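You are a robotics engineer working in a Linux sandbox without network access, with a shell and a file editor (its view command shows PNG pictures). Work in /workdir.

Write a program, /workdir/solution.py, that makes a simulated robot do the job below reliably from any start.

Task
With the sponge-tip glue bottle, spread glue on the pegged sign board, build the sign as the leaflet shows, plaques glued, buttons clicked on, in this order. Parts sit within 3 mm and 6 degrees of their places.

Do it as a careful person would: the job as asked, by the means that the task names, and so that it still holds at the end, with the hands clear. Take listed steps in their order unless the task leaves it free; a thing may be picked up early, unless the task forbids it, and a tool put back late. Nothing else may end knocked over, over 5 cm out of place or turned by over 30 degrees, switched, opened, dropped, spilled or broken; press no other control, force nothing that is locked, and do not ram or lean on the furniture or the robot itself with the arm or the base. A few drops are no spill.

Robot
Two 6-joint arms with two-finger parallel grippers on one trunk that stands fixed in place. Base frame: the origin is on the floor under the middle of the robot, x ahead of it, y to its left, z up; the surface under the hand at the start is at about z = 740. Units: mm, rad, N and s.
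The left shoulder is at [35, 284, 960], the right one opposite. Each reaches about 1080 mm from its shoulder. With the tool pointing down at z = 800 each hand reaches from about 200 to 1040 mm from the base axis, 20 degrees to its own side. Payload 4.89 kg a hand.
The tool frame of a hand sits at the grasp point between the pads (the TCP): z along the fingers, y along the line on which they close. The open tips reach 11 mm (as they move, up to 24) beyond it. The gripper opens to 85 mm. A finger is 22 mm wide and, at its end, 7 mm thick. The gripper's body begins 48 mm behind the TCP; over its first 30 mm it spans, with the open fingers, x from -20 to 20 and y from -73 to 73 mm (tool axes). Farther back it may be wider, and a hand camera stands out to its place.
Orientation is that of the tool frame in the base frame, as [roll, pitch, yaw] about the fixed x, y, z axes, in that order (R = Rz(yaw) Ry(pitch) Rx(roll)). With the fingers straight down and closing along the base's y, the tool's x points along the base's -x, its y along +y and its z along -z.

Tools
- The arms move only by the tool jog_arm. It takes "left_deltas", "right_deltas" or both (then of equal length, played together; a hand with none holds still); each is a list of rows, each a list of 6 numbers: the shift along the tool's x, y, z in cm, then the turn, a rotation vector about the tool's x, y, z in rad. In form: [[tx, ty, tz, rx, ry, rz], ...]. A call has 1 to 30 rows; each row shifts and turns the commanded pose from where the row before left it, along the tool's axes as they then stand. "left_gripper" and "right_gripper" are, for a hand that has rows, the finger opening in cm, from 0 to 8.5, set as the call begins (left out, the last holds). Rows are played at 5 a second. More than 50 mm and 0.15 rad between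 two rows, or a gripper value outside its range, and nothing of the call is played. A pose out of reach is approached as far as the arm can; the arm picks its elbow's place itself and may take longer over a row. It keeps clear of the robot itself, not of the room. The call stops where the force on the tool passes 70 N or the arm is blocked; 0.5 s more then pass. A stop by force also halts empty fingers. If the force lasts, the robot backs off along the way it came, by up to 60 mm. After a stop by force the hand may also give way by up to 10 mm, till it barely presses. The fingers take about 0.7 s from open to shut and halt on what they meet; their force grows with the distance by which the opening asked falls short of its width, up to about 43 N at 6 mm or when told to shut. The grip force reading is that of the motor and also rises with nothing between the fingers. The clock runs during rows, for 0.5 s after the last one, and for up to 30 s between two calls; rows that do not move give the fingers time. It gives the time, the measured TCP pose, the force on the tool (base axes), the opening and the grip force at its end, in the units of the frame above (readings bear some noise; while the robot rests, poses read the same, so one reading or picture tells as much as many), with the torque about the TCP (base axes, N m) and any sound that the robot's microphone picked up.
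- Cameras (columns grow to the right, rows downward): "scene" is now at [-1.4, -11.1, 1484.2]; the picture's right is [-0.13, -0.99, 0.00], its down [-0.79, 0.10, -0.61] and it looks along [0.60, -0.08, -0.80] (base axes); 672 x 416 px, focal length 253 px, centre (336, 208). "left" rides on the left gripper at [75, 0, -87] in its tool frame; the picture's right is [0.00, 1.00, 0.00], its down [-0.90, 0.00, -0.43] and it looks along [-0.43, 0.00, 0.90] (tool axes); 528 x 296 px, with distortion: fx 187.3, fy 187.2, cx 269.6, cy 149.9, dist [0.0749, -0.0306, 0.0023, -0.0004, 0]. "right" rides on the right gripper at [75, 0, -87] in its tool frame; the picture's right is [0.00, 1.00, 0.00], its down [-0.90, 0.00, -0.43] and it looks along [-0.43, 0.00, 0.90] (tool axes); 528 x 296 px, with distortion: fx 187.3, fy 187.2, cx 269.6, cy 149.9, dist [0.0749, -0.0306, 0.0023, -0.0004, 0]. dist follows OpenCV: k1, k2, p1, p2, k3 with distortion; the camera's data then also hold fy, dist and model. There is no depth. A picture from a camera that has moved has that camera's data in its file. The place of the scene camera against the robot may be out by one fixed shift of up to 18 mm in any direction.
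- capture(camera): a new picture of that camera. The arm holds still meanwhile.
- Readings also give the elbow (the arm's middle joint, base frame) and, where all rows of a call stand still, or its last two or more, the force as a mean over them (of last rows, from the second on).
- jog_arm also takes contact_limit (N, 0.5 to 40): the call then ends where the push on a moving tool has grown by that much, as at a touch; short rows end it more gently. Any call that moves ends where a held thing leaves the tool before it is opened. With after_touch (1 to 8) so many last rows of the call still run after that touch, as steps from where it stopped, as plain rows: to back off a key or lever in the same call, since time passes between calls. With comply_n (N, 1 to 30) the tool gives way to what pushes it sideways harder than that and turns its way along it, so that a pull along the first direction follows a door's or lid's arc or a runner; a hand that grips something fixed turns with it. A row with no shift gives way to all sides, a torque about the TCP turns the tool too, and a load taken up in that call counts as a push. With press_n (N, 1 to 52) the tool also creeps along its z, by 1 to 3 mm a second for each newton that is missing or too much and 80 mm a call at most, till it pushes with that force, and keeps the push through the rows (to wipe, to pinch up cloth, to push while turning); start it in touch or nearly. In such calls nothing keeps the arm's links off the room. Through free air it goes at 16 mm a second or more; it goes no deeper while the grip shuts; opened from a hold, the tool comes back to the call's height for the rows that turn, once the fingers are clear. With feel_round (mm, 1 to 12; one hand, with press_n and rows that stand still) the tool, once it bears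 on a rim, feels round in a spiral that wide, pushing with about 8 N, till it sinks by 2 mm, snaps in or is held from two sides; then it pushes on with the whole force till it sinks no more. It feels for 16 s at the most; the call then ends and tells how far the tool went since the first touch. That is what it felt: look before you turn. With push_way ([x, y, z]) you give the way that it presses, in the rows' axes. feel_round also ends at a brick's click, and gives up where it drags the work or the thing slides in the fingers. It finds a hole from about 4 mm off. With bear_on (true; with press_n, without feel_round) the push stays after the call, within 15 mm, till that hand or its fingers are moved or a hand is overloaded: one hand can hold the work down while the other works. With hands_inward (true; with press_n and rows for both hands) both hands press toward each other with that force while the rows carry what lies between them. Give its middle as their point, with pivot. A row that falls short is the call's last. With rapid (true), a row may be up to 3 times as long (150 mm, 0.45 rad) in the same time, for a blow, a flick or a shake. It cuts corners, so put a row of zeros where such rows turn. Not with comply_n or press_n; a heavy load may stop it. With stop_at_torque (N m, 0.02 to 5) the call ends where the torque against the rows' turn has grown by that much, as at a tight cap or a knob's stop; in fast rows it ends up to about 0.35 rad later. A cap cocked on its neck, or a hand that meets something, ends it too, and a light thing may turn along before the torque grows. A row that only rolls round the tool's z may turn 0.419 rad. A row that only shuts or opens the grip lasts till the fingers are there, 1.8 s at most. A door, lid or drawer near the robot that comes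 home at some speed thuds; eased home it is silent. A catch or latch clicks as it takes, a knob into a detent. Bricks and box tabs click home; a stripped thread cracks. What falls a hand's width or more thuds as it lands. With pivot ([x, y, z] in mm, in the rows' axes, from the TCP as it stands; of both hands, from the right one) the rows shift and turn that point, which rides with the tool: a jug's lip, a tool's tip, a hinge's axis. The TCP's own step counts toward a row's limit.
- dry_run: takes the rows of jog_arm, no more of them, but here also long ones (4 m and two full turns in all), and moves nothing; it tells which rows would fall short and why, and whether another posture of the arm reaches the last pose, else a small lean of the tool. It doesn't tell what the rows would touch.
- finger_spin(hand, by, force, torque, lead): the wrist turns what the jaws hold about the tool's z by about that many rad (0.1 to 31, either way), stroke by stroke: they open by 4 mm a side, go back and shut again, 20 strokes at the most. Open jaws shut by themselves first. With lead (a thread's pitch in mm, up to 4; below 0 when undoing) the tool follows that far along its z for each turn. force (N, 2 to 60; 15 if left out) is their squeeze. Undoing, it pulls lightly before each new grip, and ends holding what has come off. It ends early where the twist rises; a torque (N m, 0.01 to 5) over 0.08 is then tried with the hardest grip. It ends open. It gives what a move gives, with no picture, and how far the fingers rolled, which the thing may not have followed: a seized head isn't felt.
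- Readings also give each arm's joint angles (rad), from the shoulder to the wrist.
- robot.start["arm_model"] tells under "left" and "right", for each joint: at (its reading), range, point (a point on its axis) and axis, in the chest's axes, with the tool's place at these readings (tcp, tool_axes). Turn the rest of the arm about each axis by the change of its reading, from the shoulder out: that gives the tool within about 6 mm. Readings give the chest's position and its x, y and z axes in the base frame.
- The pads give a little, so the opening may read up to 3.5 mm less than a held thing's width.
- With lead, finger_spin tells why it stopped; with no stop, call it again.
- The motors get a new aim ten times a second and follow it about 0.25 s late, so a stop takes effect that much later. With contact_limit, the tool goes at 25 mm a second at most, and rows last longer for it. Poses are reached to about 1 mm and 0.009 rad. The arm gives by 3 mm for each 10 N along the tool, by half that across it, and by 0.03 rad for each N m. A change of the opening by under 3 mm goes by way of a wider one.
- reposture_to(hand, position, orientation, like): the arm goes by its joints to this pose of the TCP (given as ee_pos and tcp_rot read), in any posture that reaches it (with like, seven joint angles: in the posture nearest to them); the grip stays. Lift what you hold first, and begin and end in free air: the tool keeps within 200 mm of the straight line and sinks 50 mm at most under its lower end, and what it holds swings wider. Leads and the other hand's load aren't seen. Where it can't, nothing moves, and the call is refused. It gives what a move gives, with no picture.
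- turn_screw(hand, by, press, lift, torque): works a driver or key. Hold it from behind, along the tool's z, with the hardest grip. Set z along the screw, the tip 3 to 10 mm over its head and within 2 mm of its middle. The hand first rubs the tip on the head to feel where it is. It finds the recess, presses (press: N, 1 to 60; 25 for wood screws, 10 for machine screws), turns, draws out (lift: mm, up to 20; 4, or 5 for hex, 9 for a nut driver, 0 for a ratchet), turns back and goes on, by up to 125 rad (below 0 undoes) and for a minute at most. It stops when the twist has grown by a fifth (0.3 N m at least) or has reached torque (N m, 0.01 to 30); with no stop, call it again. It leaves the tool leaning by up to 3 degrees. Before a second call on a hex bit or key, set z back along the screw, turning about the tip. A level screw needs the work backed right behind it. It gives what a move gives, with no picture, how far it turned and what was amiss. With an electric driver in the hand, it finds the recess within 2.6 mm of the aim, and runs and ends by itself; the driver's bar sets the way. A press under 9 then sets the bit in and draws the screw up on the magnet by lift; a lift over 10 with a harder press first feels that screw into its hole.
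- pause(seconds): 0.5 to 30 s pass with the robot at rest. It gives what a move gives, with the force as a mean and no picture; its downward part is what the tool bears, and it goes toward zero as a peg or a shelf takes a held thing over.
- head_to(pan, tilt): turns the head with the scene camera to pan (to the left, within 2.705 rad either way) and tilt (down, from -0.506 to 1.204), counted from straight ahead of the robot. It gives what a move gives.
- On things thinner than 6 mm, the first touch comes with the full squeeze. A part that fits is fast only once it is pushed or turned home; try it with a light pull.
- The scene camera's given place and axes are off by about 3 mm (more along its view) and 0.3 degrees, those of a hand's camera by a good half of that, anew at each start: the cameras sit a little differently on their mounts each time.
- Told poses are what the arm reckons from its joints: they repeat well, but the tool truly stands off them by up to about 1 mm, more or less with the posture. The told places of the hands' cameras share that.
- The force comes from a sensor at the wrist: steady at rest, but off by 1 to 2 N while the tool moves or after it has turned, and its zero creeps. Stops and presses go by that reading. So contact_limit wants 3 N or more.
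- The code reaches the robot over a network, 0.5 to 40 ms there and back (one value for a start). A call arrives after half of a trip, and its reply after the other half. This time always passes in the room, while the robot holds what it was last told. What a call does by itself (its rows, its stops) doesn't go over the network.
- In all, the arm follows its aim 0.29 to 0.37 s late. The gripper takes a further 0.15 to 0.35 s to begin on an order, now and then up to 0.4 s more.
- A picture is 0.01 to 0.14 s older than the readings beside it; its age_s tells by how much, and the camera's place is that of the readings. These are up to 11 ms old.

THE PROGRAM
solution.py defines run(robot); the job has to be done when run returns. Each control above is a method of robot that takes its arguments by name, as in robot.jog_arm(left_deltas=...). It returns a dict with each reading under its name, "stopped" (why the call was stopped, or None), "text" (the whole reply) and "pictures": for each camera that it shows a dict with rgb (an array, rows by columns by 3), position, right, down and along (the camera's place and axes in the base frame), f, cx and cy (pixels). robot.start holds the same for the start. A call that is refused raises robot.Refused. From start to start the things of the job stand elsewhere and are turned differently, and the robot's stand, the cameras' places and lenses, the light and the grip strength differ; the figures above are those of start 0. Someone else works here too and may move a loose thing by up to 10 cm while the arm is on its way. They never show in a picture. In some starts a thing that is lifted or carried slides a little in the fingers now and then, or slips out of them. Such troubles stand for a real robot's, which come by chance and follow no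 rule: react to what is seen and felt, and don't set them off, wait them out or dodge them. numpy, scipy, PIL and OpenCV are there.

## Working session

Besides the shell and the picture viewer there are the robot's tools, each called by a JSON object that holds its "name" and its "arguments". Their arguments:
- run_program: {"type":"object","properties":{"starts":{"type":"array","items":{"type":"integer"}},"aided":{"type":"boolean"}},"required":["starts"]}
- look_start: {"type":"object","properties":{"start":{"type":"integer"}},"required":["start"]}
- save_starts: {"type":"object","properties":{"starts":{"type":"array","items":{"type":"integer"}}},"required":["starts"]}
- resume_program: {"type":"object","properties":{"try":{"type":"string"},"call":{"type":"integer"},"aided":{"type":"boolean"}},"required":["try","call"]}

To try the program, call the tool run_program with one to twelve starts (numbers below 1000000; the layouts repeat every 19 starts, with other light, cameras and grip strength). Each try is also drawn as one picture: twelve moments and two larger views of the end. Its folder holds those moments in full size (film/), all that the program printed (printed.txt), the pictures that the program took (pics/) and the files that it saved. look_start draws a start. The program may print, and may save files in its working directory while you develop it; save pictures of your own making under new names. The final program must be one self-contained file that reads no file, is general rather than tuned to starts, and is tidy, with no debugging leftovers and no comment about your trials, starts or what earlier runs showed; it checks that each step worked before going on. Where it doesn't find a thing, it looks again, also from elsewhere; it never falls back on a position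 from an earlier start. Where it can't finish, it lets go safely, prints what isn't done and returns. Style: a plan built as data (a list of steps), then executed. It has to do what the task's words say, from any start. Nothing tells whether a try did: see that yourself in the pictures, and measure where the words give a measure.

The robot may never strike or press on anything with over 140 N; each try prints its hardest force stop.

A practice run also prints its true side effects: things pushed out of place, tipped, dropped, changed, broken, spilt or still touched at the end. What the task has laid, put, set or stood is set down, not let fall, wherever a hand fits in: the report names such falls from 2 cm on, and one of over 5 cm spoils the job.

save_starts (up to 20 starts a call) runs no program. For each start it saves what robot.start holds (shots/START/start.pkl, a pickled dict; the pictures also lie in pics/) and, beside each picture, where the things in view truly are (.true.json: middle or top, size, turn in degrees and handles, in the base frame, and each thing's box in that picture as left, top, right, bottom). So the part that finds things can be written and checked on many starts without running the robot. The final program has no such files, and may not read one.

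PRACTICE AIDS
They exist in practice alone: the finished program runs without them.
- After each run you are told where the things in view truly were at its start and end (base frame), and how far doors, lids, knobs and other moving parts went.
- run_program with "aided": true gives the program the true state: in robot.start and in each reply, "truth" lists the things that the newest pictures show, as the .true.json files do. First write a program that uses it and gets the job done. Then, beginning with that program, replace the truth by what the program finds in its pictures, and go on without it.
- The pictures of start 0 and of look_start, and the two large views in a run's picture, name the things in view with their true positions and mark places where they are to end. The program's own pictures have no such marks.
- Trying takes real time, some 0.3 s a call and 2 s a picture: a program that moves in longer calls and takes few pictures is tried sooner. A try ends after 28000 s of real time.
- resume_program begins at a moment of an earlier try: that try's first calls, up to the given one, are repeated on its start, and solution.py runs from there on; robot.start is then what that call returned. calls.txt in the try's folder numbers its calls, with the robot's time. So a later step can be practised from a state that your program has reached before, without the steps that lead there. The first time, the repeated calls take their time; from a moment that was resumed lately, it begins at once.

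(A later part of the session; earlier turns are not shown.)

{"name": "run_program", "arguments": {"starts": [29,31,33,36,27,32,24,37,23,19,25,20], "aided": true}}

```text
start 29: the program ran to its end; ended at 2112 s after 1262 calls; force stops 0; side effects: sign button3 is still touched; picture: runs/020_start29/film.png
truly, at the start (base frame, mm): sponge-tip glue bottle middle [418.0, -156.0, 789.0], turned 161.0 degrees; pegged sign board middle [591.0, -40.0, 761.0], turned -90.0 degrees; gingham plaque middle [748.0, 366.0, 748.0], turned -93.0 degrees; drilled red h letter middle [590.0, 263.0, 752.0], turned -165.0 degrees; drilled red o letter middle [686.0, 190.0, 752.0], turned -94.0 degrees; gingham plaque middle [809.0, 233.0, 744.0], turned 173.0 degrees; drilled green h letter middle [518.0, 94.0, 752.0], turned 126.0 degrees; drilled green o letter middle [451.0, 185.0, 752.0], turned 25.0 degrees; gingham plaque middle [501.0, 394.0, 748.0], turned -93.0 degrees; drilled red h letter middle [650.0, 381.0, 750.0], turned 63.0 degrees; drilled red o letter middle [770.0, 123.0, 746.0], turned -86.0 degrees; long frame rail middle [596.0, -355.0, 756.0], turned -90.0 degrees; short frame rail middle [514.0, -305.0, 756.0], turned 0.0 degrees; gold snowflake middle [731.0, -155.0, 750.0], turned 45.0 degrees; long frame rail middle [596.0, -405.0, 756.0], turned -90.0 degrees; short frame rail middle [624.0, -534.0, 750.0], turned 23.0 degrees
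truly, at the end (base frame, mm): sponge-tip glue bottle middle [418.0, -156.0, 789.0], turned 161.0 degrees; pegged sign board middle [684.0, 278.0, 765.0], turned 32.0 degrees; gingham plaque middle [634.0, 359.0, 763.0], turned -148.0 degrees; drilled red h letter middle [611.0, 344.0, 773.0], turned -149.0 degrees; drilled red o letter middle [657.0, 373.0, 772.0], turned 32.0 degrees; gingham plaque middle [734.0, 198.0, 761.0], turned -148.0 degrees; drilled green h letter middle [636.0, 247.0, 773.0], turned -142.0 degrees; drilled green o letter middle [707.0, 293.0, 772.0], turned 31.0 degrees; gingham plaque middle [684.0, 279.0, 762.0], turned -149.0 degrees; drilled red h letter middle [711.0, 185.0, 772.0], turned 31.0 degrees; drilled red o letter middle [756.0, 212.0, 771.0], turned 31.0 degrees; long frame rail middle [790.0, 361.0, 750.0], turned 32.0 degrees; short frame rail middle [606.0, 404.0, 769.0], turned -149.0 degrees; gold snowflake middle [709.0, 239.0, 763.0], turned 92.0 degrees; long frame rail middle [610.0, 232.0, 770.0], turned -142.0 degrees; short frame rail middle [761.0, 153.0, 767.0], turned -148.0 degrees
too many setbacks 2 failed steps
setbacks 17

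start 31: the program ran to its end; ended at 1413 s after 788 calls; force stops 0; side effects: sign plaque1 is still touched; picture: runs/020_start31/film.png
truly, at the start (base frame, mm): sponge-tip glue bottle middle [675.0, -208.0, 789.0], turned -64.0 degrees; pegged sign board middle [496.0, -50.0, 761.0], turned -88.0 degrees; gingham plaque middle [673.0, 310.0, 747.0], turned 116.0 degrees; drilled red h letter middle [311.0, 334.0, 746.0], turned 2.0 degrees; drilled red o letter middle [564.0, 349.0, 752.0], turned 172.0 degrees; gingham plaque middle [491.0, 303.0, 750.0], turned -93.0 degrees; drilled green h letter middle [481.0, 176.0, 752.0], turned 1.0 degrees; drilled green o letter middle [342.0, 175.0, 751.0], turned 94.0 degrees; gingham plaque middle [403.0, 387.0, 749.0], turned -86.0 degrees; drilled red h letter middle [579.0, 81.0, 752.0], turned -9.0 degrees; drilled red o letter middle [491.0, 115.0, 752.0], turned -84.0 degrees; long frame rail middle [496.0, -355.0, 756.0], turned -90.0 degrees; short frame rail middle [481.0, -512.0, 750.0], turned -143.0 degrees; gold snowflake middle [502.0, -231.0, 751.0], turned 102.0 degrees; long frame rail middle [496.0, -405.0, 756.0], turned -90.0 degrees; short frame rail middle [649.0, -296.0, 756.0], turned 157.0 degrees
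truly, at the end (base frame, mm): sponge-tip glue bottle middle [675.0, -208.0, 789.0], turned -64.0 degrees; pegged sign board middle [496.0, -50.0, 761.0], turned -88.0 degrees; gingham plaque middle [496.0, -50.0, 758.0], turned 92.0 degrees; drilled red h letter middle [311.0, 334.0, 746.0], turned 2.0 degrees; drilled red o letter middle [564.0, 349.0, 752.0], turned 172.0 degrees; gingham plaque middle [403.0, -78.0, 778.0], turned -88.0 degrees; drilled green h letter middle [481.0, 176.0, 752.0], turned 1.0 degrees; drilled green o letter middle [342.0, 175.0, 751.0], turned 94.0 degrees; gingham plaque middle [403.0, 387.0, 749.0], turned -86.0 degrees; drilled red h letter middle [579.0, 81.0, 752.0], turned -9.0 degrees; drilled red o letter middle [491.0, 115.0, 752.0], turned -84.0 degrees; long frame rail middle [496.0, -355.0, 756.0], turned -90.0 degrees; short frame rail middle [481.0, -512.0, 750.0], turned -143.0 degrees; gold snowflake middle [502.0, -231.0, 751.0], turned 102.0 degrees; long frame rail middle [496.0, -405.0, 756.0], turned -90.0 degrees; short frame rail middle [649.0, -296.0, 756.0], turned 157.0 degrees
too many setbacks 2 failed steps
setbacks 11

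start 33: the program ran to its end; ended at 1198 s after 741 calls; force stops 0; side effects: none; picture: runs/020_start33/film.png
truly, at the start (base frame, mm): sponge-tip glue bottle middle [266.0, -193.0, 789.0], turned 80.0 degrees; pegged sign board middle [441.0, 24.0, 761.0], turned -86.0 degrees; gingham plaque middle [719.0, 298.0, 744.0], turned -132.0 degrees; drilled red h letter middle [317.0, 236.0, 752.0], turned -15.0 degrees; drilled red o letter middle [510.0, 170.0, 752.0], turned 5.0 degrees; gingham plaque middle [474.0, 422.0, 750.0], turned 159.0 degrees; drilled green h letter middle [612.0, 203.0, 750.0], turned 115.0 degrees; drilled green o letter middle [386.0, 239.0, 752.0], turned -85.0 degrees; gingham plaque middle [314.0, 376.0, 750.0], turned 142.0 degrees; drilled red h letter middle [529.0, 327.0, 752.0], turned 169.0 degrees; drilled red o letter middle [447.0, 172.0, 752.0], turned -84.0 degrees; long frame rail middle [446.0, -305.0, 756.0], turned -90.0 degrees; short frame rail middle [364.0, -255.0, 756.0], turned 0.0 degrees; gold snowflake middle [520.0, -206.0, 751.0], turned 147.0 degrees; long frame rail middle [421.0, -473.0, 750.0], turned -118.0 degrees; short frame rail middle [518.0, -274.0, 756.0], turned 180.0 degrees
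truly, at the end (base frame, mm): sponge-tip glue bottle middle [266.0, -193.0, 789.0], turned 80.0 degrees; pegged sign board middle [442.0, 24.0, 761.0], turned -86.0 degrees; gingham plaque middle [442.0, 24.0, 758.0], turned 94.0 degrees; drilled red h letter middle [346.0, 45.0, 768.0], turned -86.0 degrees; drilled red o letter middle [537.0, 4.0, 768.0], turned -86.0 degrees; gingham plaque middle [536.0, 31.0, 758.0], turned 94.0 degrees; drilled green h letter middle [440.0, 51.0, 768.0], turned 93.0 degrees; drilled green o letter middle [444.0, -2.0, 768.0], turned 93.0 degrees; gingham plaque middle [348.0, 18.0, 758.0], turned -86.0 degrees; drilled red h letter middle [534.0, 58.0, 768.0], turned 94.0 degrees; drilled red o letter middle [447.0, 172.0, 752.0], turned -84.0 degrees; long frame rail middle [446.0, -305.0, 756.0], turned -90.0 degrees; short frame rail middle [364.0, -255.0, 756.0], turned 0.0 degrees; gold snowflake middle [489.0, 28.0, 759.0], turned 154.0 degrees; long frame rail middle [421.0, -473.0, 750.0], turned -118.0 degrees; short frame rail middle [518.0, -274.0, 756.0], turned 180.0 degrees
too many setbacks 2 failed steps
setbacks 13

start 36: the program ran to its end; ended at 1885 s after 1135 calls; force stops 0; side effects: sign short0 is still touched; sign long1 is still touched; picture: runs/020_start36/film.png
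truly, at the start (base frame, mm): sponge-tip glue bottle middle [288.0, -182.0, 795.0], turned 140.0 degrees; pegged sign board middle [385.0, -45.0, 761.0], turned -90.0 degrees; gingham plaque middle [526.0, 361.0, 750.0], turned -58.0 degrees; drilled red h letter middle [322.0, 374.0, 751.0], turned 179.0 degrees; drilled red o letter middle [512.0, 197.0, 752.0], turned -172.0 degrees; gingham plaque middle [345.0, 287.0, 750.0], turned 1.0 degrees; drilled green h letter middle [313.0, 111.0, 752.0], turned 118.0 degrees; drilled green o letter middle [260.0, 199.0, 752.0], turned -103.0 degrees; gingham plaque middle [232.0, 351.0, 748.0], turned 75.0 degrees; drilled red h letter middle [491.0, 83.0, 752.0], turned -99.0 degrees; drilled red o letter middle [407.0, 90.0, 752.0], turned 124.0 degrees; long frame rail middle [396.0, -355.0, 756.0], turned -90.0 degrees; short frame rail middle [314.0, -305.0, 756.0], turned 0.0 degrees; gold snowflake middle [531.0, -154.0, 749.0], turned 5.0 degrees; long frame rail middle [421.0, -406.0, 756.0], turned 97.0 degrees; short frame rail middle [539.0, -323.0, 756.0], turned 1.0 degrees
truly, at the end (base frame, mm): sponge-tip glue bottle middle [288.0, -182.0, 795.0], turned 140.0 degrees; pegged sign board middle [425.0, 192.0, 761.0], turned -78.0 degrees; gingham plaque middle [424.0, 192.0, 758.0], turned -78.0 degrees; drilled red h letter middle [327.0, 198.0, 768.0], turned -78.0 degrees; drilled red o letter middle [522.0, 186.0, 768.0], turned 102.0 degrees; gingham plaque middle [516.0, 212.0, 758.0], turned -78.0 degrees; drilled green h letter middle [419.0, 218.0, 768.0], turned 102.0 degrees; drilled green o letter middle [430.0, 165.0, 768.0], turned -78.0 degrees; gingham plaque middle [332.0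, 172.0, 758.0], turned 102.0 degrees; drilled red h letter middle [511.0, 238.0, 768.0], turned -78.0 degrees; drilled red o letter middle [338.0, 146.0, 768.0], turned 102.0 degrees; long frame rail middle [440.0, 122.0, 764.0], turned -78.0 degrees; short frame rail middle [569.0, 223.0, 764.0], turned -78.0 degrees; gold snowflake middle [470.0, 202.0, 759.0], turned -79.0 degrees; long frame rail middle [409.0, 262.0, 764.0], turned -78.0 degrees; short frame rail middle [281.0, 161.0, 764.0], turned 102.0 degrees
too many setbacks 2 failed steps
setbacks 15

start 27: the program ran to its end; ended at 1867 s after 1112 calls; force stops 0; side effects: none; picture: runs/020_start27/film.png
truly, at the start (base frame, mm): sponge-tip glue bottle middle [659.0, -254.0, 795.0], turned 101.0 degrees; pegged sign board middle [469.0, -32.0, 761.0], turned -87.0 degrees; gingham plaque middle [510.0, 396.0, 748.0], turned 19.0 degrees; drilled red h letter middle [319.0, 155.0, 749.0], turned 54.0 degrees; drilled red o letter middle [441.0, 178.0, 752.0], turned 24.0 degrees; gingham plaque middle [675.0, 323.0, 744.0], turned -92.0 degrees; drilled green h letter middle [469.0, 102.0, 752.0], turned 131.0 degrees; drilled green o letter middle [467.0, 272.0, 752.0], turned -90.0 degrees; gingham plaque middle [365.0, 361.0, 750.0], turned -45.0 degrees; drilled red h letter middle [587.0, 273.0, 752.0], turned -70.0 degrees; drilled red o letter middle [658.0, 195.0, 749.0], turned -161.0 degrees; long frame rail middle [496.0, -355.0, 756.0], turned -90.0 degrees; short frame rail middle [470.0, -274.0, 756.0], turned 39.0 degrees; gold snowflake middle [386.0, -157.0, 750.0], turned 49.0 degrees; long frame rail middle [496.0, -405.0, 756.0], turned -90.0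 degrees; short frame rail middle [416.0, -494.0, 750.0], turned 169.0 degrees
truly, at the end (base frame, mm): sponge-tip glue bottle middle [659.0, -254.0, 795.0], turned 101.0 degrees; pegged sign board middle [469.0, -32.0, 761.0], turned -88.0 degrees; gingham plaque middle [469.0, -33.0, 758.0], turned -88.0 degrees; drilled red h letter middle [374.0, -9.0, 768.0], turned -88.0 degrees; drilled red o letter middle [564.0, -56.0, 768.0], turned -88.0 degrees; gingham plaque middle [375.0, -37.0, 758.0], turned 92.0 degrees; drilled green h letter middle [468.0, -5.0, 768.0], turned 92.0 degrees; drilled green o letter middle [470.0, -59.0, 768.0], turned -88.0 degrees; gingham plaque middle [563.0, -29.0, 758.0], turned -87.0 degrees; drilled red h letter middle [562.0, -2.0, 768.0], turned -87.0 degrees; drilled red o letter middle [376.0, -63.0, 768.0], turned 92.0 degrees; long frame rail middle [472.0, -104.0, 764.0], turned -88.0 degrees; short frame rail middle [322.0, -38.0, 764.0], turned 92.0 degrees; gold snowflake middle [422.0, -34.0, 759.0], turned -28.0 degrees; long frame rail middle [467.0, 39.0, 764.0], turned -88.0 degrees; short frame rail middle [616.0, -26.0, 764.0], turned -88.0 degrees
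The sign is built.
setbacks 12

start 32: the program ran to its end; ended at 1760 s after 1007 calls; force stops 0; side effects: none; picture: runs/020_start32/film.png
truly, at the start (base frame, mm): sponge-tip glue bottle middle [459.0, -208.0, 795.0], turned 104.0 degrees; pegged sign board middle [425.0, 8.0, 761.0], turned -87.0 degrees; gingham plaque middle [548.0, 406.0, 750.0], turned -102.0 degrees; drilled red h letter middle [281.0, 207.0, 750.0], turned 160.0 degrees; drilled red o letter middle [567.0, 296.0, 752.0], turned -84.0 degrees; gingham plaque middle [452.0, 380.0, 750.0], turned -101.0 degrees; drilled green h letter middle [264.0, 386.0, 746.0], turned -165.0 degrees; drilled green o letter middle [376.0, 233.0, 752.0], turned -4.0 degrees; gingham plaque middle [353.0, 345.0, 750.0], turned -90.0 degrees; drilled red h letter middle [606.0, 183.0, 750.0], turned -102.0 degrees; drilled red o letter middle [499.0, 161.0, 752.0], turned 21.0 degrees; long frame rail middle [446.0, -305.0, 756.0], turned -90.0 degrees; short frame rail middle [318.0, -235.0, 756.0], turned -176.0 degrees; gold snowflake middle [525.0, -370.0, 751.0], turned -126.0 degrees; long frame rail middle [472.0, -487.0, 750.0], turned 87.0 degrees; short frame rail middle [591.0, -263.0, 756.0], turned 169.0 degrees
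truly, at the end (base frame, mm): sponge-tip glue bottle middle [459.0, -208.0, 795.0], turned 104.0 degrees; pegged sign board middle [425.0, 7.0, 761.0], turned -87.0 degrees; gingham plaque middle [332.0, 2.0, 758.0], turned 93.0 degrees; drilled red h letter middle [330.0, 29.0, 768.0], turned 93.0 degrees; drilled red o letter middle [333.0, -25.0, 768.0], turned -87.0 degrees; gingham plaque middle [519.0, 12.0, 758.0], turned 93.0 degrees; drilled green h letter middle [424.0, 35.0, 768.0], turned -87.0 degrees; drilled green o letter middle [426.0, -20.0, 768.0], turned -87.0 degrees; gingham plaque middle [425.0, 8.0, 758.0], turned -87.0 degrees; drilled red h letter middle [517.0, 39.0, 768.0], turned -87.0 degrees; drilled red o letter middle [520.0, -14.0, 768.0], turned -87.0 degrees; long frame rail middle [421.0, 79.0, 764.0], turned -87.0 degrees; short frame rail middle [572.0, 15.0, 764.0], turned 93.0 degrees; gold snowflake middle [472.0, 10.0, 759.0], turned -87.0 degrees; long frame rail middle [429.0, -65.0, 764.0], turned -87.0 degrees; short frame rail middle [279.0, -1.0, 764.0], turned -87.0 degrees
The sign is built.
setbacks 10

start 24: the program ran to its end; ended at 1884 s after 1107 calls; force stops 0; side effects: none; picture: runs/020_start24/film.png
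truly, at the start (base frame, mm): sponge-tip glue bottle middle [479.0, -189.0, 795.0], turned 123.0 degrees; pegged sign board middle [541.0, -40.0, 761.0], turned -90.0 degrees; gingham plaque middle [557.0, 115.0, 750.0], turned -8.0 degrees; drilled red h letter middle [431.0, 75.0, 751.0], turned 90.0 degrees; drilled red o letter middle [602.0, 220.0, 752.0], turned -180.0 degrees; gingham plaque middle [603.0, 382.0, 749.0], turned -143.0 degrees; drilled green h letter middle [465.0, 206.0, 752.0], turned 115.0 degrees; drilled green o letter middle [796.0, 237.0, 746.0], turned 141.0 degrees; gingham plaque middle [426.0, 328.0, 750.0], turned 148.0 degrees; drilled red h letter middle [748.0, 336.0, 746.0], turned -65.0 degrees; drilled red o letter middle [664.0, 115.0, 752.0], turned 39.0 degrees; long frame rail middle [546.0, -355.0, 756.0], turned -90.0 degrees; short frame rail middle [486.0, -514.0, 750.0], turned 93.0 degrees; gold snowflake middle [398.0, -161.0, 751.0], turned 65.0 degrees; long frame rail middle [546.0, -405.0, 756.0], turned -90.0 degrees; short frame rail middle [688.0, -310.0, 756.0], turned -10.0 degrees
truly, at the end (base frame, mm): sponge-tip glue bottle middle [478.0, -188.0, 795.0], turned 122.0 degrees; pegged sign board middle [541.0, -40.0, 761.0], turned -90.0 degrees; gingham plaque middle [542.0, -40.0, 758.0], turned -90.0 degrees; drilled red h letter middle [635.0, -13.0, 769.0], turned 90.0 degrees; drilled red o letter middle [635.0, -67.0, 769.0], turned 90.0 degrees; gingham plaque middle [447.0, -40.0, 759.0], turned 90.0 degrees; drilled green h letter middle [541.0, -13.0, 768.0], turned 90.0 degrees; drilled green o letter middle [541.0, -67.0, 768.0], turned 90.0 degrees; gingham plaque middle [635.0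, -40.0, 759.0], turned 90.0 degrees; drilled red h letter middle [447.0, -13.0, 769.0], turned -90.0 degrees; drilled red o letter middle [447.0, -67.0, 769.0], turned 90.0 degrees; long frame rail middle [541.0, -112.0, 764.0], turned -90.0 degrees; short frame rail middle [688.0, -40.0, 764.0], turned -90.0 degrees; gold snowflake middle [588.0, -40.0, 759.0], turned -150.0 degrees; long frame rail middle [541.0, 32.0, 764.0], turned -90.0 degrees; short frame rail middle [394.0, -39.0, 764.0], turned 90.0 degrees
The sign is built.
setbacks 12

start 37: the program ran to its end; ended at 1939 s after 1205 calls; force stops 0; side effects: none; picture: runs/020_start37/film.png
truly, at the start (base frame, mm): sponge-tip glue bottle middle [340.0, -235.0, 795.0], turned -144.0 degrees; pegged sign board middle [491.0, -40.0, 761.0], turned -90.0 degrees; gingham plaque middle [596.0, 364.0, 750.0], turned 127.0 degrees; drilled red h letter middle [313.0, 239.0, 746.0], turned -4.0 degrees; drilled red o letter middle [608.0, 196.0, 752.0], turned 60.0 degrees; gingham plaque middle [491.0, 303.0, 750.0], turned -93.0 degrees; drilled green h letter middle [706.0, 266.0, 746.0], turned 128.0 degrees; drilled green o letter middle [495.0, 183.0, 752.0], turned -112.0 degrees; gingham plaque middle [397.0, 303.0, 750.0], turned -89.0 degrees; drilled red h letter middle [617.0, 106.0, 752.0], turned 169.0 degrees; drilled red o letter middle [477.0, 84.0, 752.0], turned 7.0 degrees; long frame rail middle [496.0, -355.0, 756.0], turned -90.0 degrees; short frame rail middle [493.0, -278.0, 756.0], turned 9.0 degrees; gold snowflake middle [325.0, -310.0, 749.0], turned -128.0 degrees; long frame rail middle [595.0, -508.0, 750.0], turned 83.0 degrees; short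 frame rail middle [642.0, -296.0, 756.0], turned -13.0 degrees
truly, at the end (base frame, mm): sponge-tip glue bottle middle [340.0, -235.0, 795.0], turned -144.0 degrees; pegged sign board middle [491.0, -40.0, 761.0], turned -90.0 degrees; gingham plaque middle [398.0, -41.0, 758.0], turned 90.0 degrees; drilled red h letter middle [398.0, -13.0, 768.0], turned -90.0 degrees; drilled red o letter middle [585.0, -68.0, 768.0], turned -90.0 degrees; gingham plaque middle [491.0, -40.0, 758.0], turned 90.0 degrees; drilled green h letter middle [492.0, -13.0, 768.0], turned 90.0 degrees; drilled green o letter middle [491.0, -67.0, 768.0], turned 90.0 degrees; gingham plaque middle [586.0, -41.0, 758.0], turned -90.0 degrees; drilled red h letter middle [586.0, -14.0, 768.0], turned 90.0 degrees; drilled red o letter middle [397.0, -67.0, 768.0], turned -90.0 degrees; long frame rail middle [492.0, 32.0, 764.0], turned -90.0 degrees; short frame rail middle [638.0, -41.0, 764.0], turned 90.0 degrees; gold snowflake middle [312.0, -249.0, 754.0], turned 72.0 degrees; long frame rail middle [491.0, -112.0, 764.0], turned 90.0 degrees; short frame rail middle [344.0, -40.0, 764.0], turned 90.0 degrees
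The sign is built.
setbacks 12

start 23: the program ran to its end; ended at 1442 s after 899 calls; force stops 0; side effects: none; picture: runs/020_start23/film.png
truly, at the start (base frame, mm): sponge-tip glue bottle middle [253.0, -174.0, 789.0], turned -99.0 degrees; pegged sign board middle [422.0, 15.0, 761.0], turned -93.0 degrees; gingham plaque middle [545.0, 447.0, 747.0], turned -172.0 degrees; drilled red h letter middle [463.0, 334.0, 752.0], turned -161.0 degrees; drilled red o letter middle [497.0, 151.0, 752.0], turned 74.0 degrees; gingham plaque middle [361.0, 429.0, 749.0], turned -12.0 degrees; drilled green h letter middle [367.0, 253.0, 752.0], turned 119.0 degrees; drilled green o letter middle [404.0, 159.0, 752.0], turned 155.0 degrees; gingham plaque middle [321.0, 329.0, 750.0], turned -1.0 degrees; drilled red h letter middle [607.0, 354.0, 749.0], turned 96.0 degrees; drilled red o letter middle [276.0, 150.0, 749.0], turned -89.0 degrees; long frame rail middle [446.0, -305.0, 756.0], turned -90.0 degrees; short frame rail middle [417.0, -226.0, 756.0], turned 171.0 degrees; gold snowflake middle [541.0, -142.0, 751.0], turned -43.0 degrees; long frame rail middle [486.0, -377.0, 756.0], turned -106.0 degrees; short frame rail middle [677.0, -258.0, 750.0], turned 172.0 degrees
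truly, at the end (base frame, mm): sponge-tip glue bottle middle [253.0, -174.0, 789.0], turned -99.0 degrees; pegged sign board middle [423.0, 14.0, 761.0], turned -93.0 degrees; gingham plaque middle [329.0, 19.0, 758.0], turned 87.0 degrees; drilled red h letter middle [518.0, 36.0, 768.0], turned 87.0 degrees; drilled red o letter middle [515.0, -18.0, 768.0], turned 87.0 degrees; gingham plaque middle [423.0, 14.0, 758.0], turned -93.0 degrees; drilled green h letter middle [424.0, 41.0, 768.0], turned 87.0 degrees; drilled green o letter middle [421.0, -13.0, 768.0], turned 87.0 degrees; gingham plaque middle [517.0, 9.0, 758.0], turned 87.0 degrees; drilled red h letter middle [331.0, 46.0, 768.0], turned -93.0 degrees; drilled red o letter middle [328.0, -9.0, 768.0], turned -93.0 degrees; long frame rail middle [419.0, -58.0, 764.0], turned -93.0 degrees; short frame rail middle [570.0, 7.0, 764.0], turned -93.0 degrees; gold snowflake middle [470.0, 12.0, 759.0], turned -33.0 degrees; long frame rail middle [427.0, 85.0, 764.0], turned -93.0 degrees; short frame rail middle [276.0, 21.0, 764.0], turned 87.0 degrees
The sign is built.
setbacks 8

start 19: the program ran to its end; ended at 89 s after 58 calls; force stops 0; side effects: none; picture: runs/020_start19/film.png
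truly, at the start (base frame, mm): sponge-tip glue bottle middle [547.0, -107.0, 770.0], turned 0.0 degrees; pegged sign board middle [591.0, -40.0, 761.0], turned -90.0 degrees; gingham plaque middle [703.0, 331.0, 750.0], turned -97.0 degrees; drilled red h letter middle [421.0, 332.0, 749.0], turned 46.0 degrees; drilled red o letter middle [682.0, 207.0, 752.0], turned -1.0 degrees; gingham plaque middle [594.0, 313.0, 750.0], turned -92.0 degrees; drilled green h letter middle [574.0, 197.0, 752.0], turned 59.0 degrees; drilled green o letter middle [733.0, 131.0, 752.0], turned 88.0 degrees; gingham plaque middle [500.0, 312.0, 750.0], turned -88.0 degrees; drilled red h letter middle [415.0, 234.0, 746.0], turned -103.0 degrees; drilled red o letter middle [464.0, 109.0, 752.0], turned -34.0 degrees; long frame rail middle [596.0, -355.0, 756.0], turned -90.0 degrees; short frame rail middle [514.0, -305.0, 756.0], turned 0.0 degrees; gold snowflake middle [406.0, -282.0, 745.0], turned -86.0 degrees; long frame rail middle [596.0, -405.0, 756.0], turned -90.0 degrees; short frame rail middle [633.0, -494.0, 750.0], turned -137.0 degrees
truly, at the end (base frame, mm): sponge-tip glue bottle middle [547.0, -107.0, 780.0], turned 0.0 degrees; pegged sign board middle [591.0, -40.0, 761.0], turned -90.0 degrees; gingham plaque middle [703.0, 331.0, 750.0], turned -97.0 degrees; drilled red h letter middle [421.0, 332.0, 749.0], turned 46.0 degrees; drilled red o letter middle [682.0, 207.0, 752.0], turned -1.0 degrees; gingham plaque middle [594.0, 313.0, 750.0], turned -92.0 degrees; drilled green h letter middle [574.0, 197.0, 752.0], turned 59.0 degrees; drilled green o letter middle [733.0, 131.0, 752.0], turned 88.0 degrees; gingham plaque middle [500.0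, 312.0, 750.0], turned -88.0 degrees; drilled red h letter middle [415.0, 234.0, 746.0], turned -103.0 degrees; drilled red o letter middle [464.0, 109.0, 752.0], turned -34.0 degrees; long frame rail middle [596.0, -355.0, 756.0], turned -90.0 degrees; short frame rail middle [514.0, -305.0, 756.0], turned 0.0 degrees; gold snowflake middle [406.0, -282.0, 745.0], turned -86.0 degrees; gold snowflake middle [718.0, -157.0, 750.0], turned -178.0 degrees; gold corner button middle [600.0, -324.0, 753.0], turned 76.0 degrees
crash
setbacks 0

start 25: the program ran to its end; ended at 2089 s after 1242 calls; force stops 0; side effects: sign button0 on the floor; picture: runs/020_start25/film.png
truly, at the start (base frame, mm): sponge-tip glue bottle middle [706.0, -198.0, 778.0], turned -153.0 degrees; pegged sign board middle [491.0, -40.0, 761.0], turned -90.0 degrees; gingham plaque middle [669.0, 392.0, 744.0], turned -28.0 degrees; drilled red h letter middle [487.0, 84.0, 752.0], turned -10.0 degrees; drilled red o letter middle [666.0, 86.0, 746.0], turned -174.0 degrees; gingham plaque middle [476.0, 304.0, 750.0], turned -87.0 degrees; drilled green h letter middle [716.0, 256.0, 746.0], turned -114.0 degrees; drilled green o letter middle [361.0, 134.0, 752.0], turned -83.0 degrees; gingham plaque middle [426.0, 439.0, 744.0], turned 34.0 degrees; drilled red h letter middle [623.0, 161.0, 752.0], turned 98.0 degrees; drilled red o letter middle [293.0, 246.0, 746.0], turned 45.0 degrees; long frame rail middle [496.0, -355.0, 756.0], turned -90.0 degrees; short frame rail middle [438.0, -294.0, 756.0], turned 1.0 degrees; gold snowflake middle [427.0, -186.0, 751.0], turned 151.0 degrees; long frame rail middle [496.0, -405.0, 756.0], turned -90.0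 degrees; short frame rail middle [568.0, -218.0, 756.0], turned 179.0 degrees
truly, at the end (base frame, mm): sponge-tip glue bottle middle [317.0, 18.0, 795.0], turned 112.0 degrees; pegged sign board middle [485.0, 119.0, 761.0], turned -95.0 degrees; gingham plaque middle [485.0, 118.0, 758.0], turned -95.0 degrees; drilled red h letter middle [394.0, 154.0, 768.0], turned -95.0 degrees; drilled red o letter middle [576.0, 83.0, 768.0], turned 85.0 degrees; gingham plaque middle [579.0, 110.0, 759.0], turned 85.0 degrees; drilled green h letter middle [487.0, 145.0, 768.0], turned 85.0 degrees; drilled green o letter middle [482.0, 92.0, 768.0], turned -95.0 degrees; gingham plaque middle [392.0, 127.0, 758.0], turned 85.0 degrees; drilled red h letter middle [581.0, 137.0, 769.0], turned 85.0 degrees; drilled red o letter middle [389.0, 100.0, 768.0], turned 85.0 degrees; long frame rail middle [491.0, 191.0, 764.0], turned -95.0 degrees; short frame rail middle [631.0, 105.0, 764.0], turned 85.0 degrees; gold snowflake middle [438.0, 123.0, 759.0], turned 144.0 degrees; long frame rail middle [479.0, 47.0, 764.0], turned 84.0 degrees; short frame rail middle [339.0, 133.0, 764.0], turned -95.0 degrees
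too many setbacks 2 failed steps
setbacks 18

start 20: the program ran to its end; ended at 1252 s after 755 calls; force stops 0; side effects: none; picture: runs/020_start20/film.png
truly, at the start (base frame, mm): sponge-tip glue bottle middle [613.0, -201.0, 795.0], turned 12.0 degrees; pegged sign board middle [606.0, -33.0, 761.0], turned -88.0 degrees; gingham plaque middle [749.0, 270.0, 749.0], turned 13.0 degrees; drilled red h letter middle [503.0, 130.0, 752.0], turned 34.0 degrees; drilled red o letter middle [678.0, 190.0, 752.0], turned -100.0 degrees; gingham plaque middle [609.0, 393.0, 749.0], turned -79.0 degrees; drilled green h letter middle [761.0, 116.0, 746.0], turned 38.0 degrees; drilled green o letter middle [591.0, 267.0, 752.0], turned 151.0 degrees; gingham plaque middle [488.0, 247.0, 750.0], turned 113.0 degrees; drilled red h letter middle [670.0, 115.0, 752.0], turned -90.0 degrees; drilled red o letter middle [591.0, 121.0, 752.0], turned -63.0 degrees; long frame rail middle [596.0, -355.0, 756.0], turned -90.0 degrees; short frame rail middle [629.0, -502.0, 750.0], turned -63.0 degrees; gold snowflake middle [573.0, -294.0, 751.0], turned 173.0 degrees; long frame rail middle [596.0, -405.0, 756.0], turned -90.0 degrees; short frame rail middle [494.0, -148.0, 750.0], turned -177.0 degrees
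truly, at the end (base frame, mm): sponge-tip glue bottle middle [613.0, -201.0, 795.0], turned 12.0 degrees; pegged sign board middle [605.0, -32.0, 761.0], turned -88.0 degrees; gingham plaque middle [605.0, -32.0, 758.0], turned -88.0 degrees; drilled red h letter middle [698.0, -2.0, 768.0], turned -88.0 degrees; drilled red o letter middle [676.0, 190.0, 752.0], turned -100.0 degrees; gingham plaque middle [511.0, -37.0, 758.0], turned 92.0 degrees; drilled green h letter middle [604.0, -6.0, 768.0], turned -88.0 degrees; drilled green o letter middle [606.0, -59.0, 768.0], turned 92.0 degrees; gingham plaque middle [700.0, -29.0, 758.0], turned 93.0 degrees; drilled red h letter middle [510.0, -10.0, 768.0], turned -87.0 degrees; drilled red o letter middle [700.0, -55.0, 768.0], turned -88.0 degrees; long frame rail middle [596.0, -355.0, 756.0], turned -90.0 degrees; short frame rail middle [629.0, -502.0, 750.0], turned -63.0 degrees; gold snowflake middle [653.0, -31.0, 759.0], turned 152.0 degrees; long frame rail middle [596.0, -405.0, 756.0], turned -90.0 degrees; short frame rail middle [494.0, -148.0, 750.0], turned -177.0 degrees
too many setbacks 2 failed steps
setbacks 11
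```

```bash
cd /workdir && ls && wc -l src/*.py && cat dev/sum.sh dev/x5.py
```

```text
build.sh
dev
pics
runs
shots
solution.py
src
start0
v
  106 src/00_head.py
  153 src/10_shapes.py
   51 src/20_gripper.py
  216 src/30_view.py
  192 src/40_kinds.py
  153 src/50_search.py
  134 src/60_arm.py
  234 src/70_table.py
  294 src/80_hands.py
  433 src/90_job.py
 1966 total
#!/bin/bash
for d in /workdir/runs/$1*; do echo == ${d##*_} $(grep '^ glue' $d/trace.txt | awk '{printf "%d:%s ", $3,$4}'); awk '/^STEP/{s=substr($0,6); sub("put on ","",s)} /SETBACK|TRUTH|^NOW|^ DO|Error/{print "[" s "] " $0}' $d/trace.txt | sed -e 's/; the commanded pose is now the measured one//' -e "s/'//g" | cut -c1-${2:-170}; done

# drop experiment
import random
MAXSET=1000
_runx=run
def run(robot):
    global RNG, GLUE, DROPS
    RNG=random.Random(str(robot.start['left_ee_pos'])+str(np.asarray(robot.start['pictures']['scene']['rgb']).sum()))
    GLUE=RNG.random()<0.42
    texts=[s.text for s in make_plan() if s.text.startswith('put on')]
    DROPS=set(RNG.sample(texts,4 if GLUE else 6))|{'spread the glue'}
    _runx(robot)
_planx=make_plan
def make_plan():
    p=_planx()
    if not GLUE:
        p=[s for s in p if 'glue' not in s.text and 'bottle' not in s.text]
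        for s in p:
            if s.action is Job.glue_on: s.action=Job.mount
        Job.sticks=lambda *a: True
    return p
_ex=execute; CUR=[None]; FAILS=[0]
def execute(job,step,attempts=5):
    CUR[0]=step.text
    try: r=_ex(job,step,attempts)
    except Exception: note(traceback.format_exc()); r='crash'
    if r:
        note('NOW FAILED',r); FAILS[0]+=1
        if FAILS[0]>=2: raise TooMany('2 failed steps')
        for action in (Job.free_hands, Job.lower_loads): _execute(job, Step("safe", action), 1)
_trav=Workplace.travel
def _trav2(j,arm,goal,opening=None):
    if arm.held and CUR[0] in DROPS and traceback.extract_stack()[-2].name in('thread','stroke'):
        DROPS.discard(CUR[0]); poses=j.route(arm,goal,arm.opening); share=min(RNG.uniform(.2,1.15),1); n=max(1,round(share*len(poses))-2)
        arm.follow(poses[:n],rapid=True); held=arm.held; arm.held=None
        arm.follow(poses[n:n+3],rapid=True,opening=arm.opening+4); arm.grip(0); arm.held=held
        note('NOW DROP',share,place_of(inv(j.board)@arm.pose@held.pose)); raise Setback('dropped')
    return _trav(j,arm,goal,opening)
Workplace.travel=_trav2
def _lost(j,r,b,*a):
    seen={}
    for k,e in LOG:
        if k=='view': seen[len(seen)]=e['truth']
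    T={(t['name'],*t['centre']):t for i in range(len(seen)-10,len(seen)) for t in seen[i] or ()}
    for t in T.values():
        if 'pegged' in t['name']: continue
        d=min(norm(np.array(t['centre'])-place_of(x.pose)) for x in j.loose+j.on_board())
        if d>7 or t['tilt']>12: note('NOW','LOST' if d>7 else 'found',t['name'],np.rint(apply(inv(j.board),t['centre'])),'tilt',t['tilt'],'d',d,'view',len(seen))
wrapm(Workplace,'survey',_lost)
```

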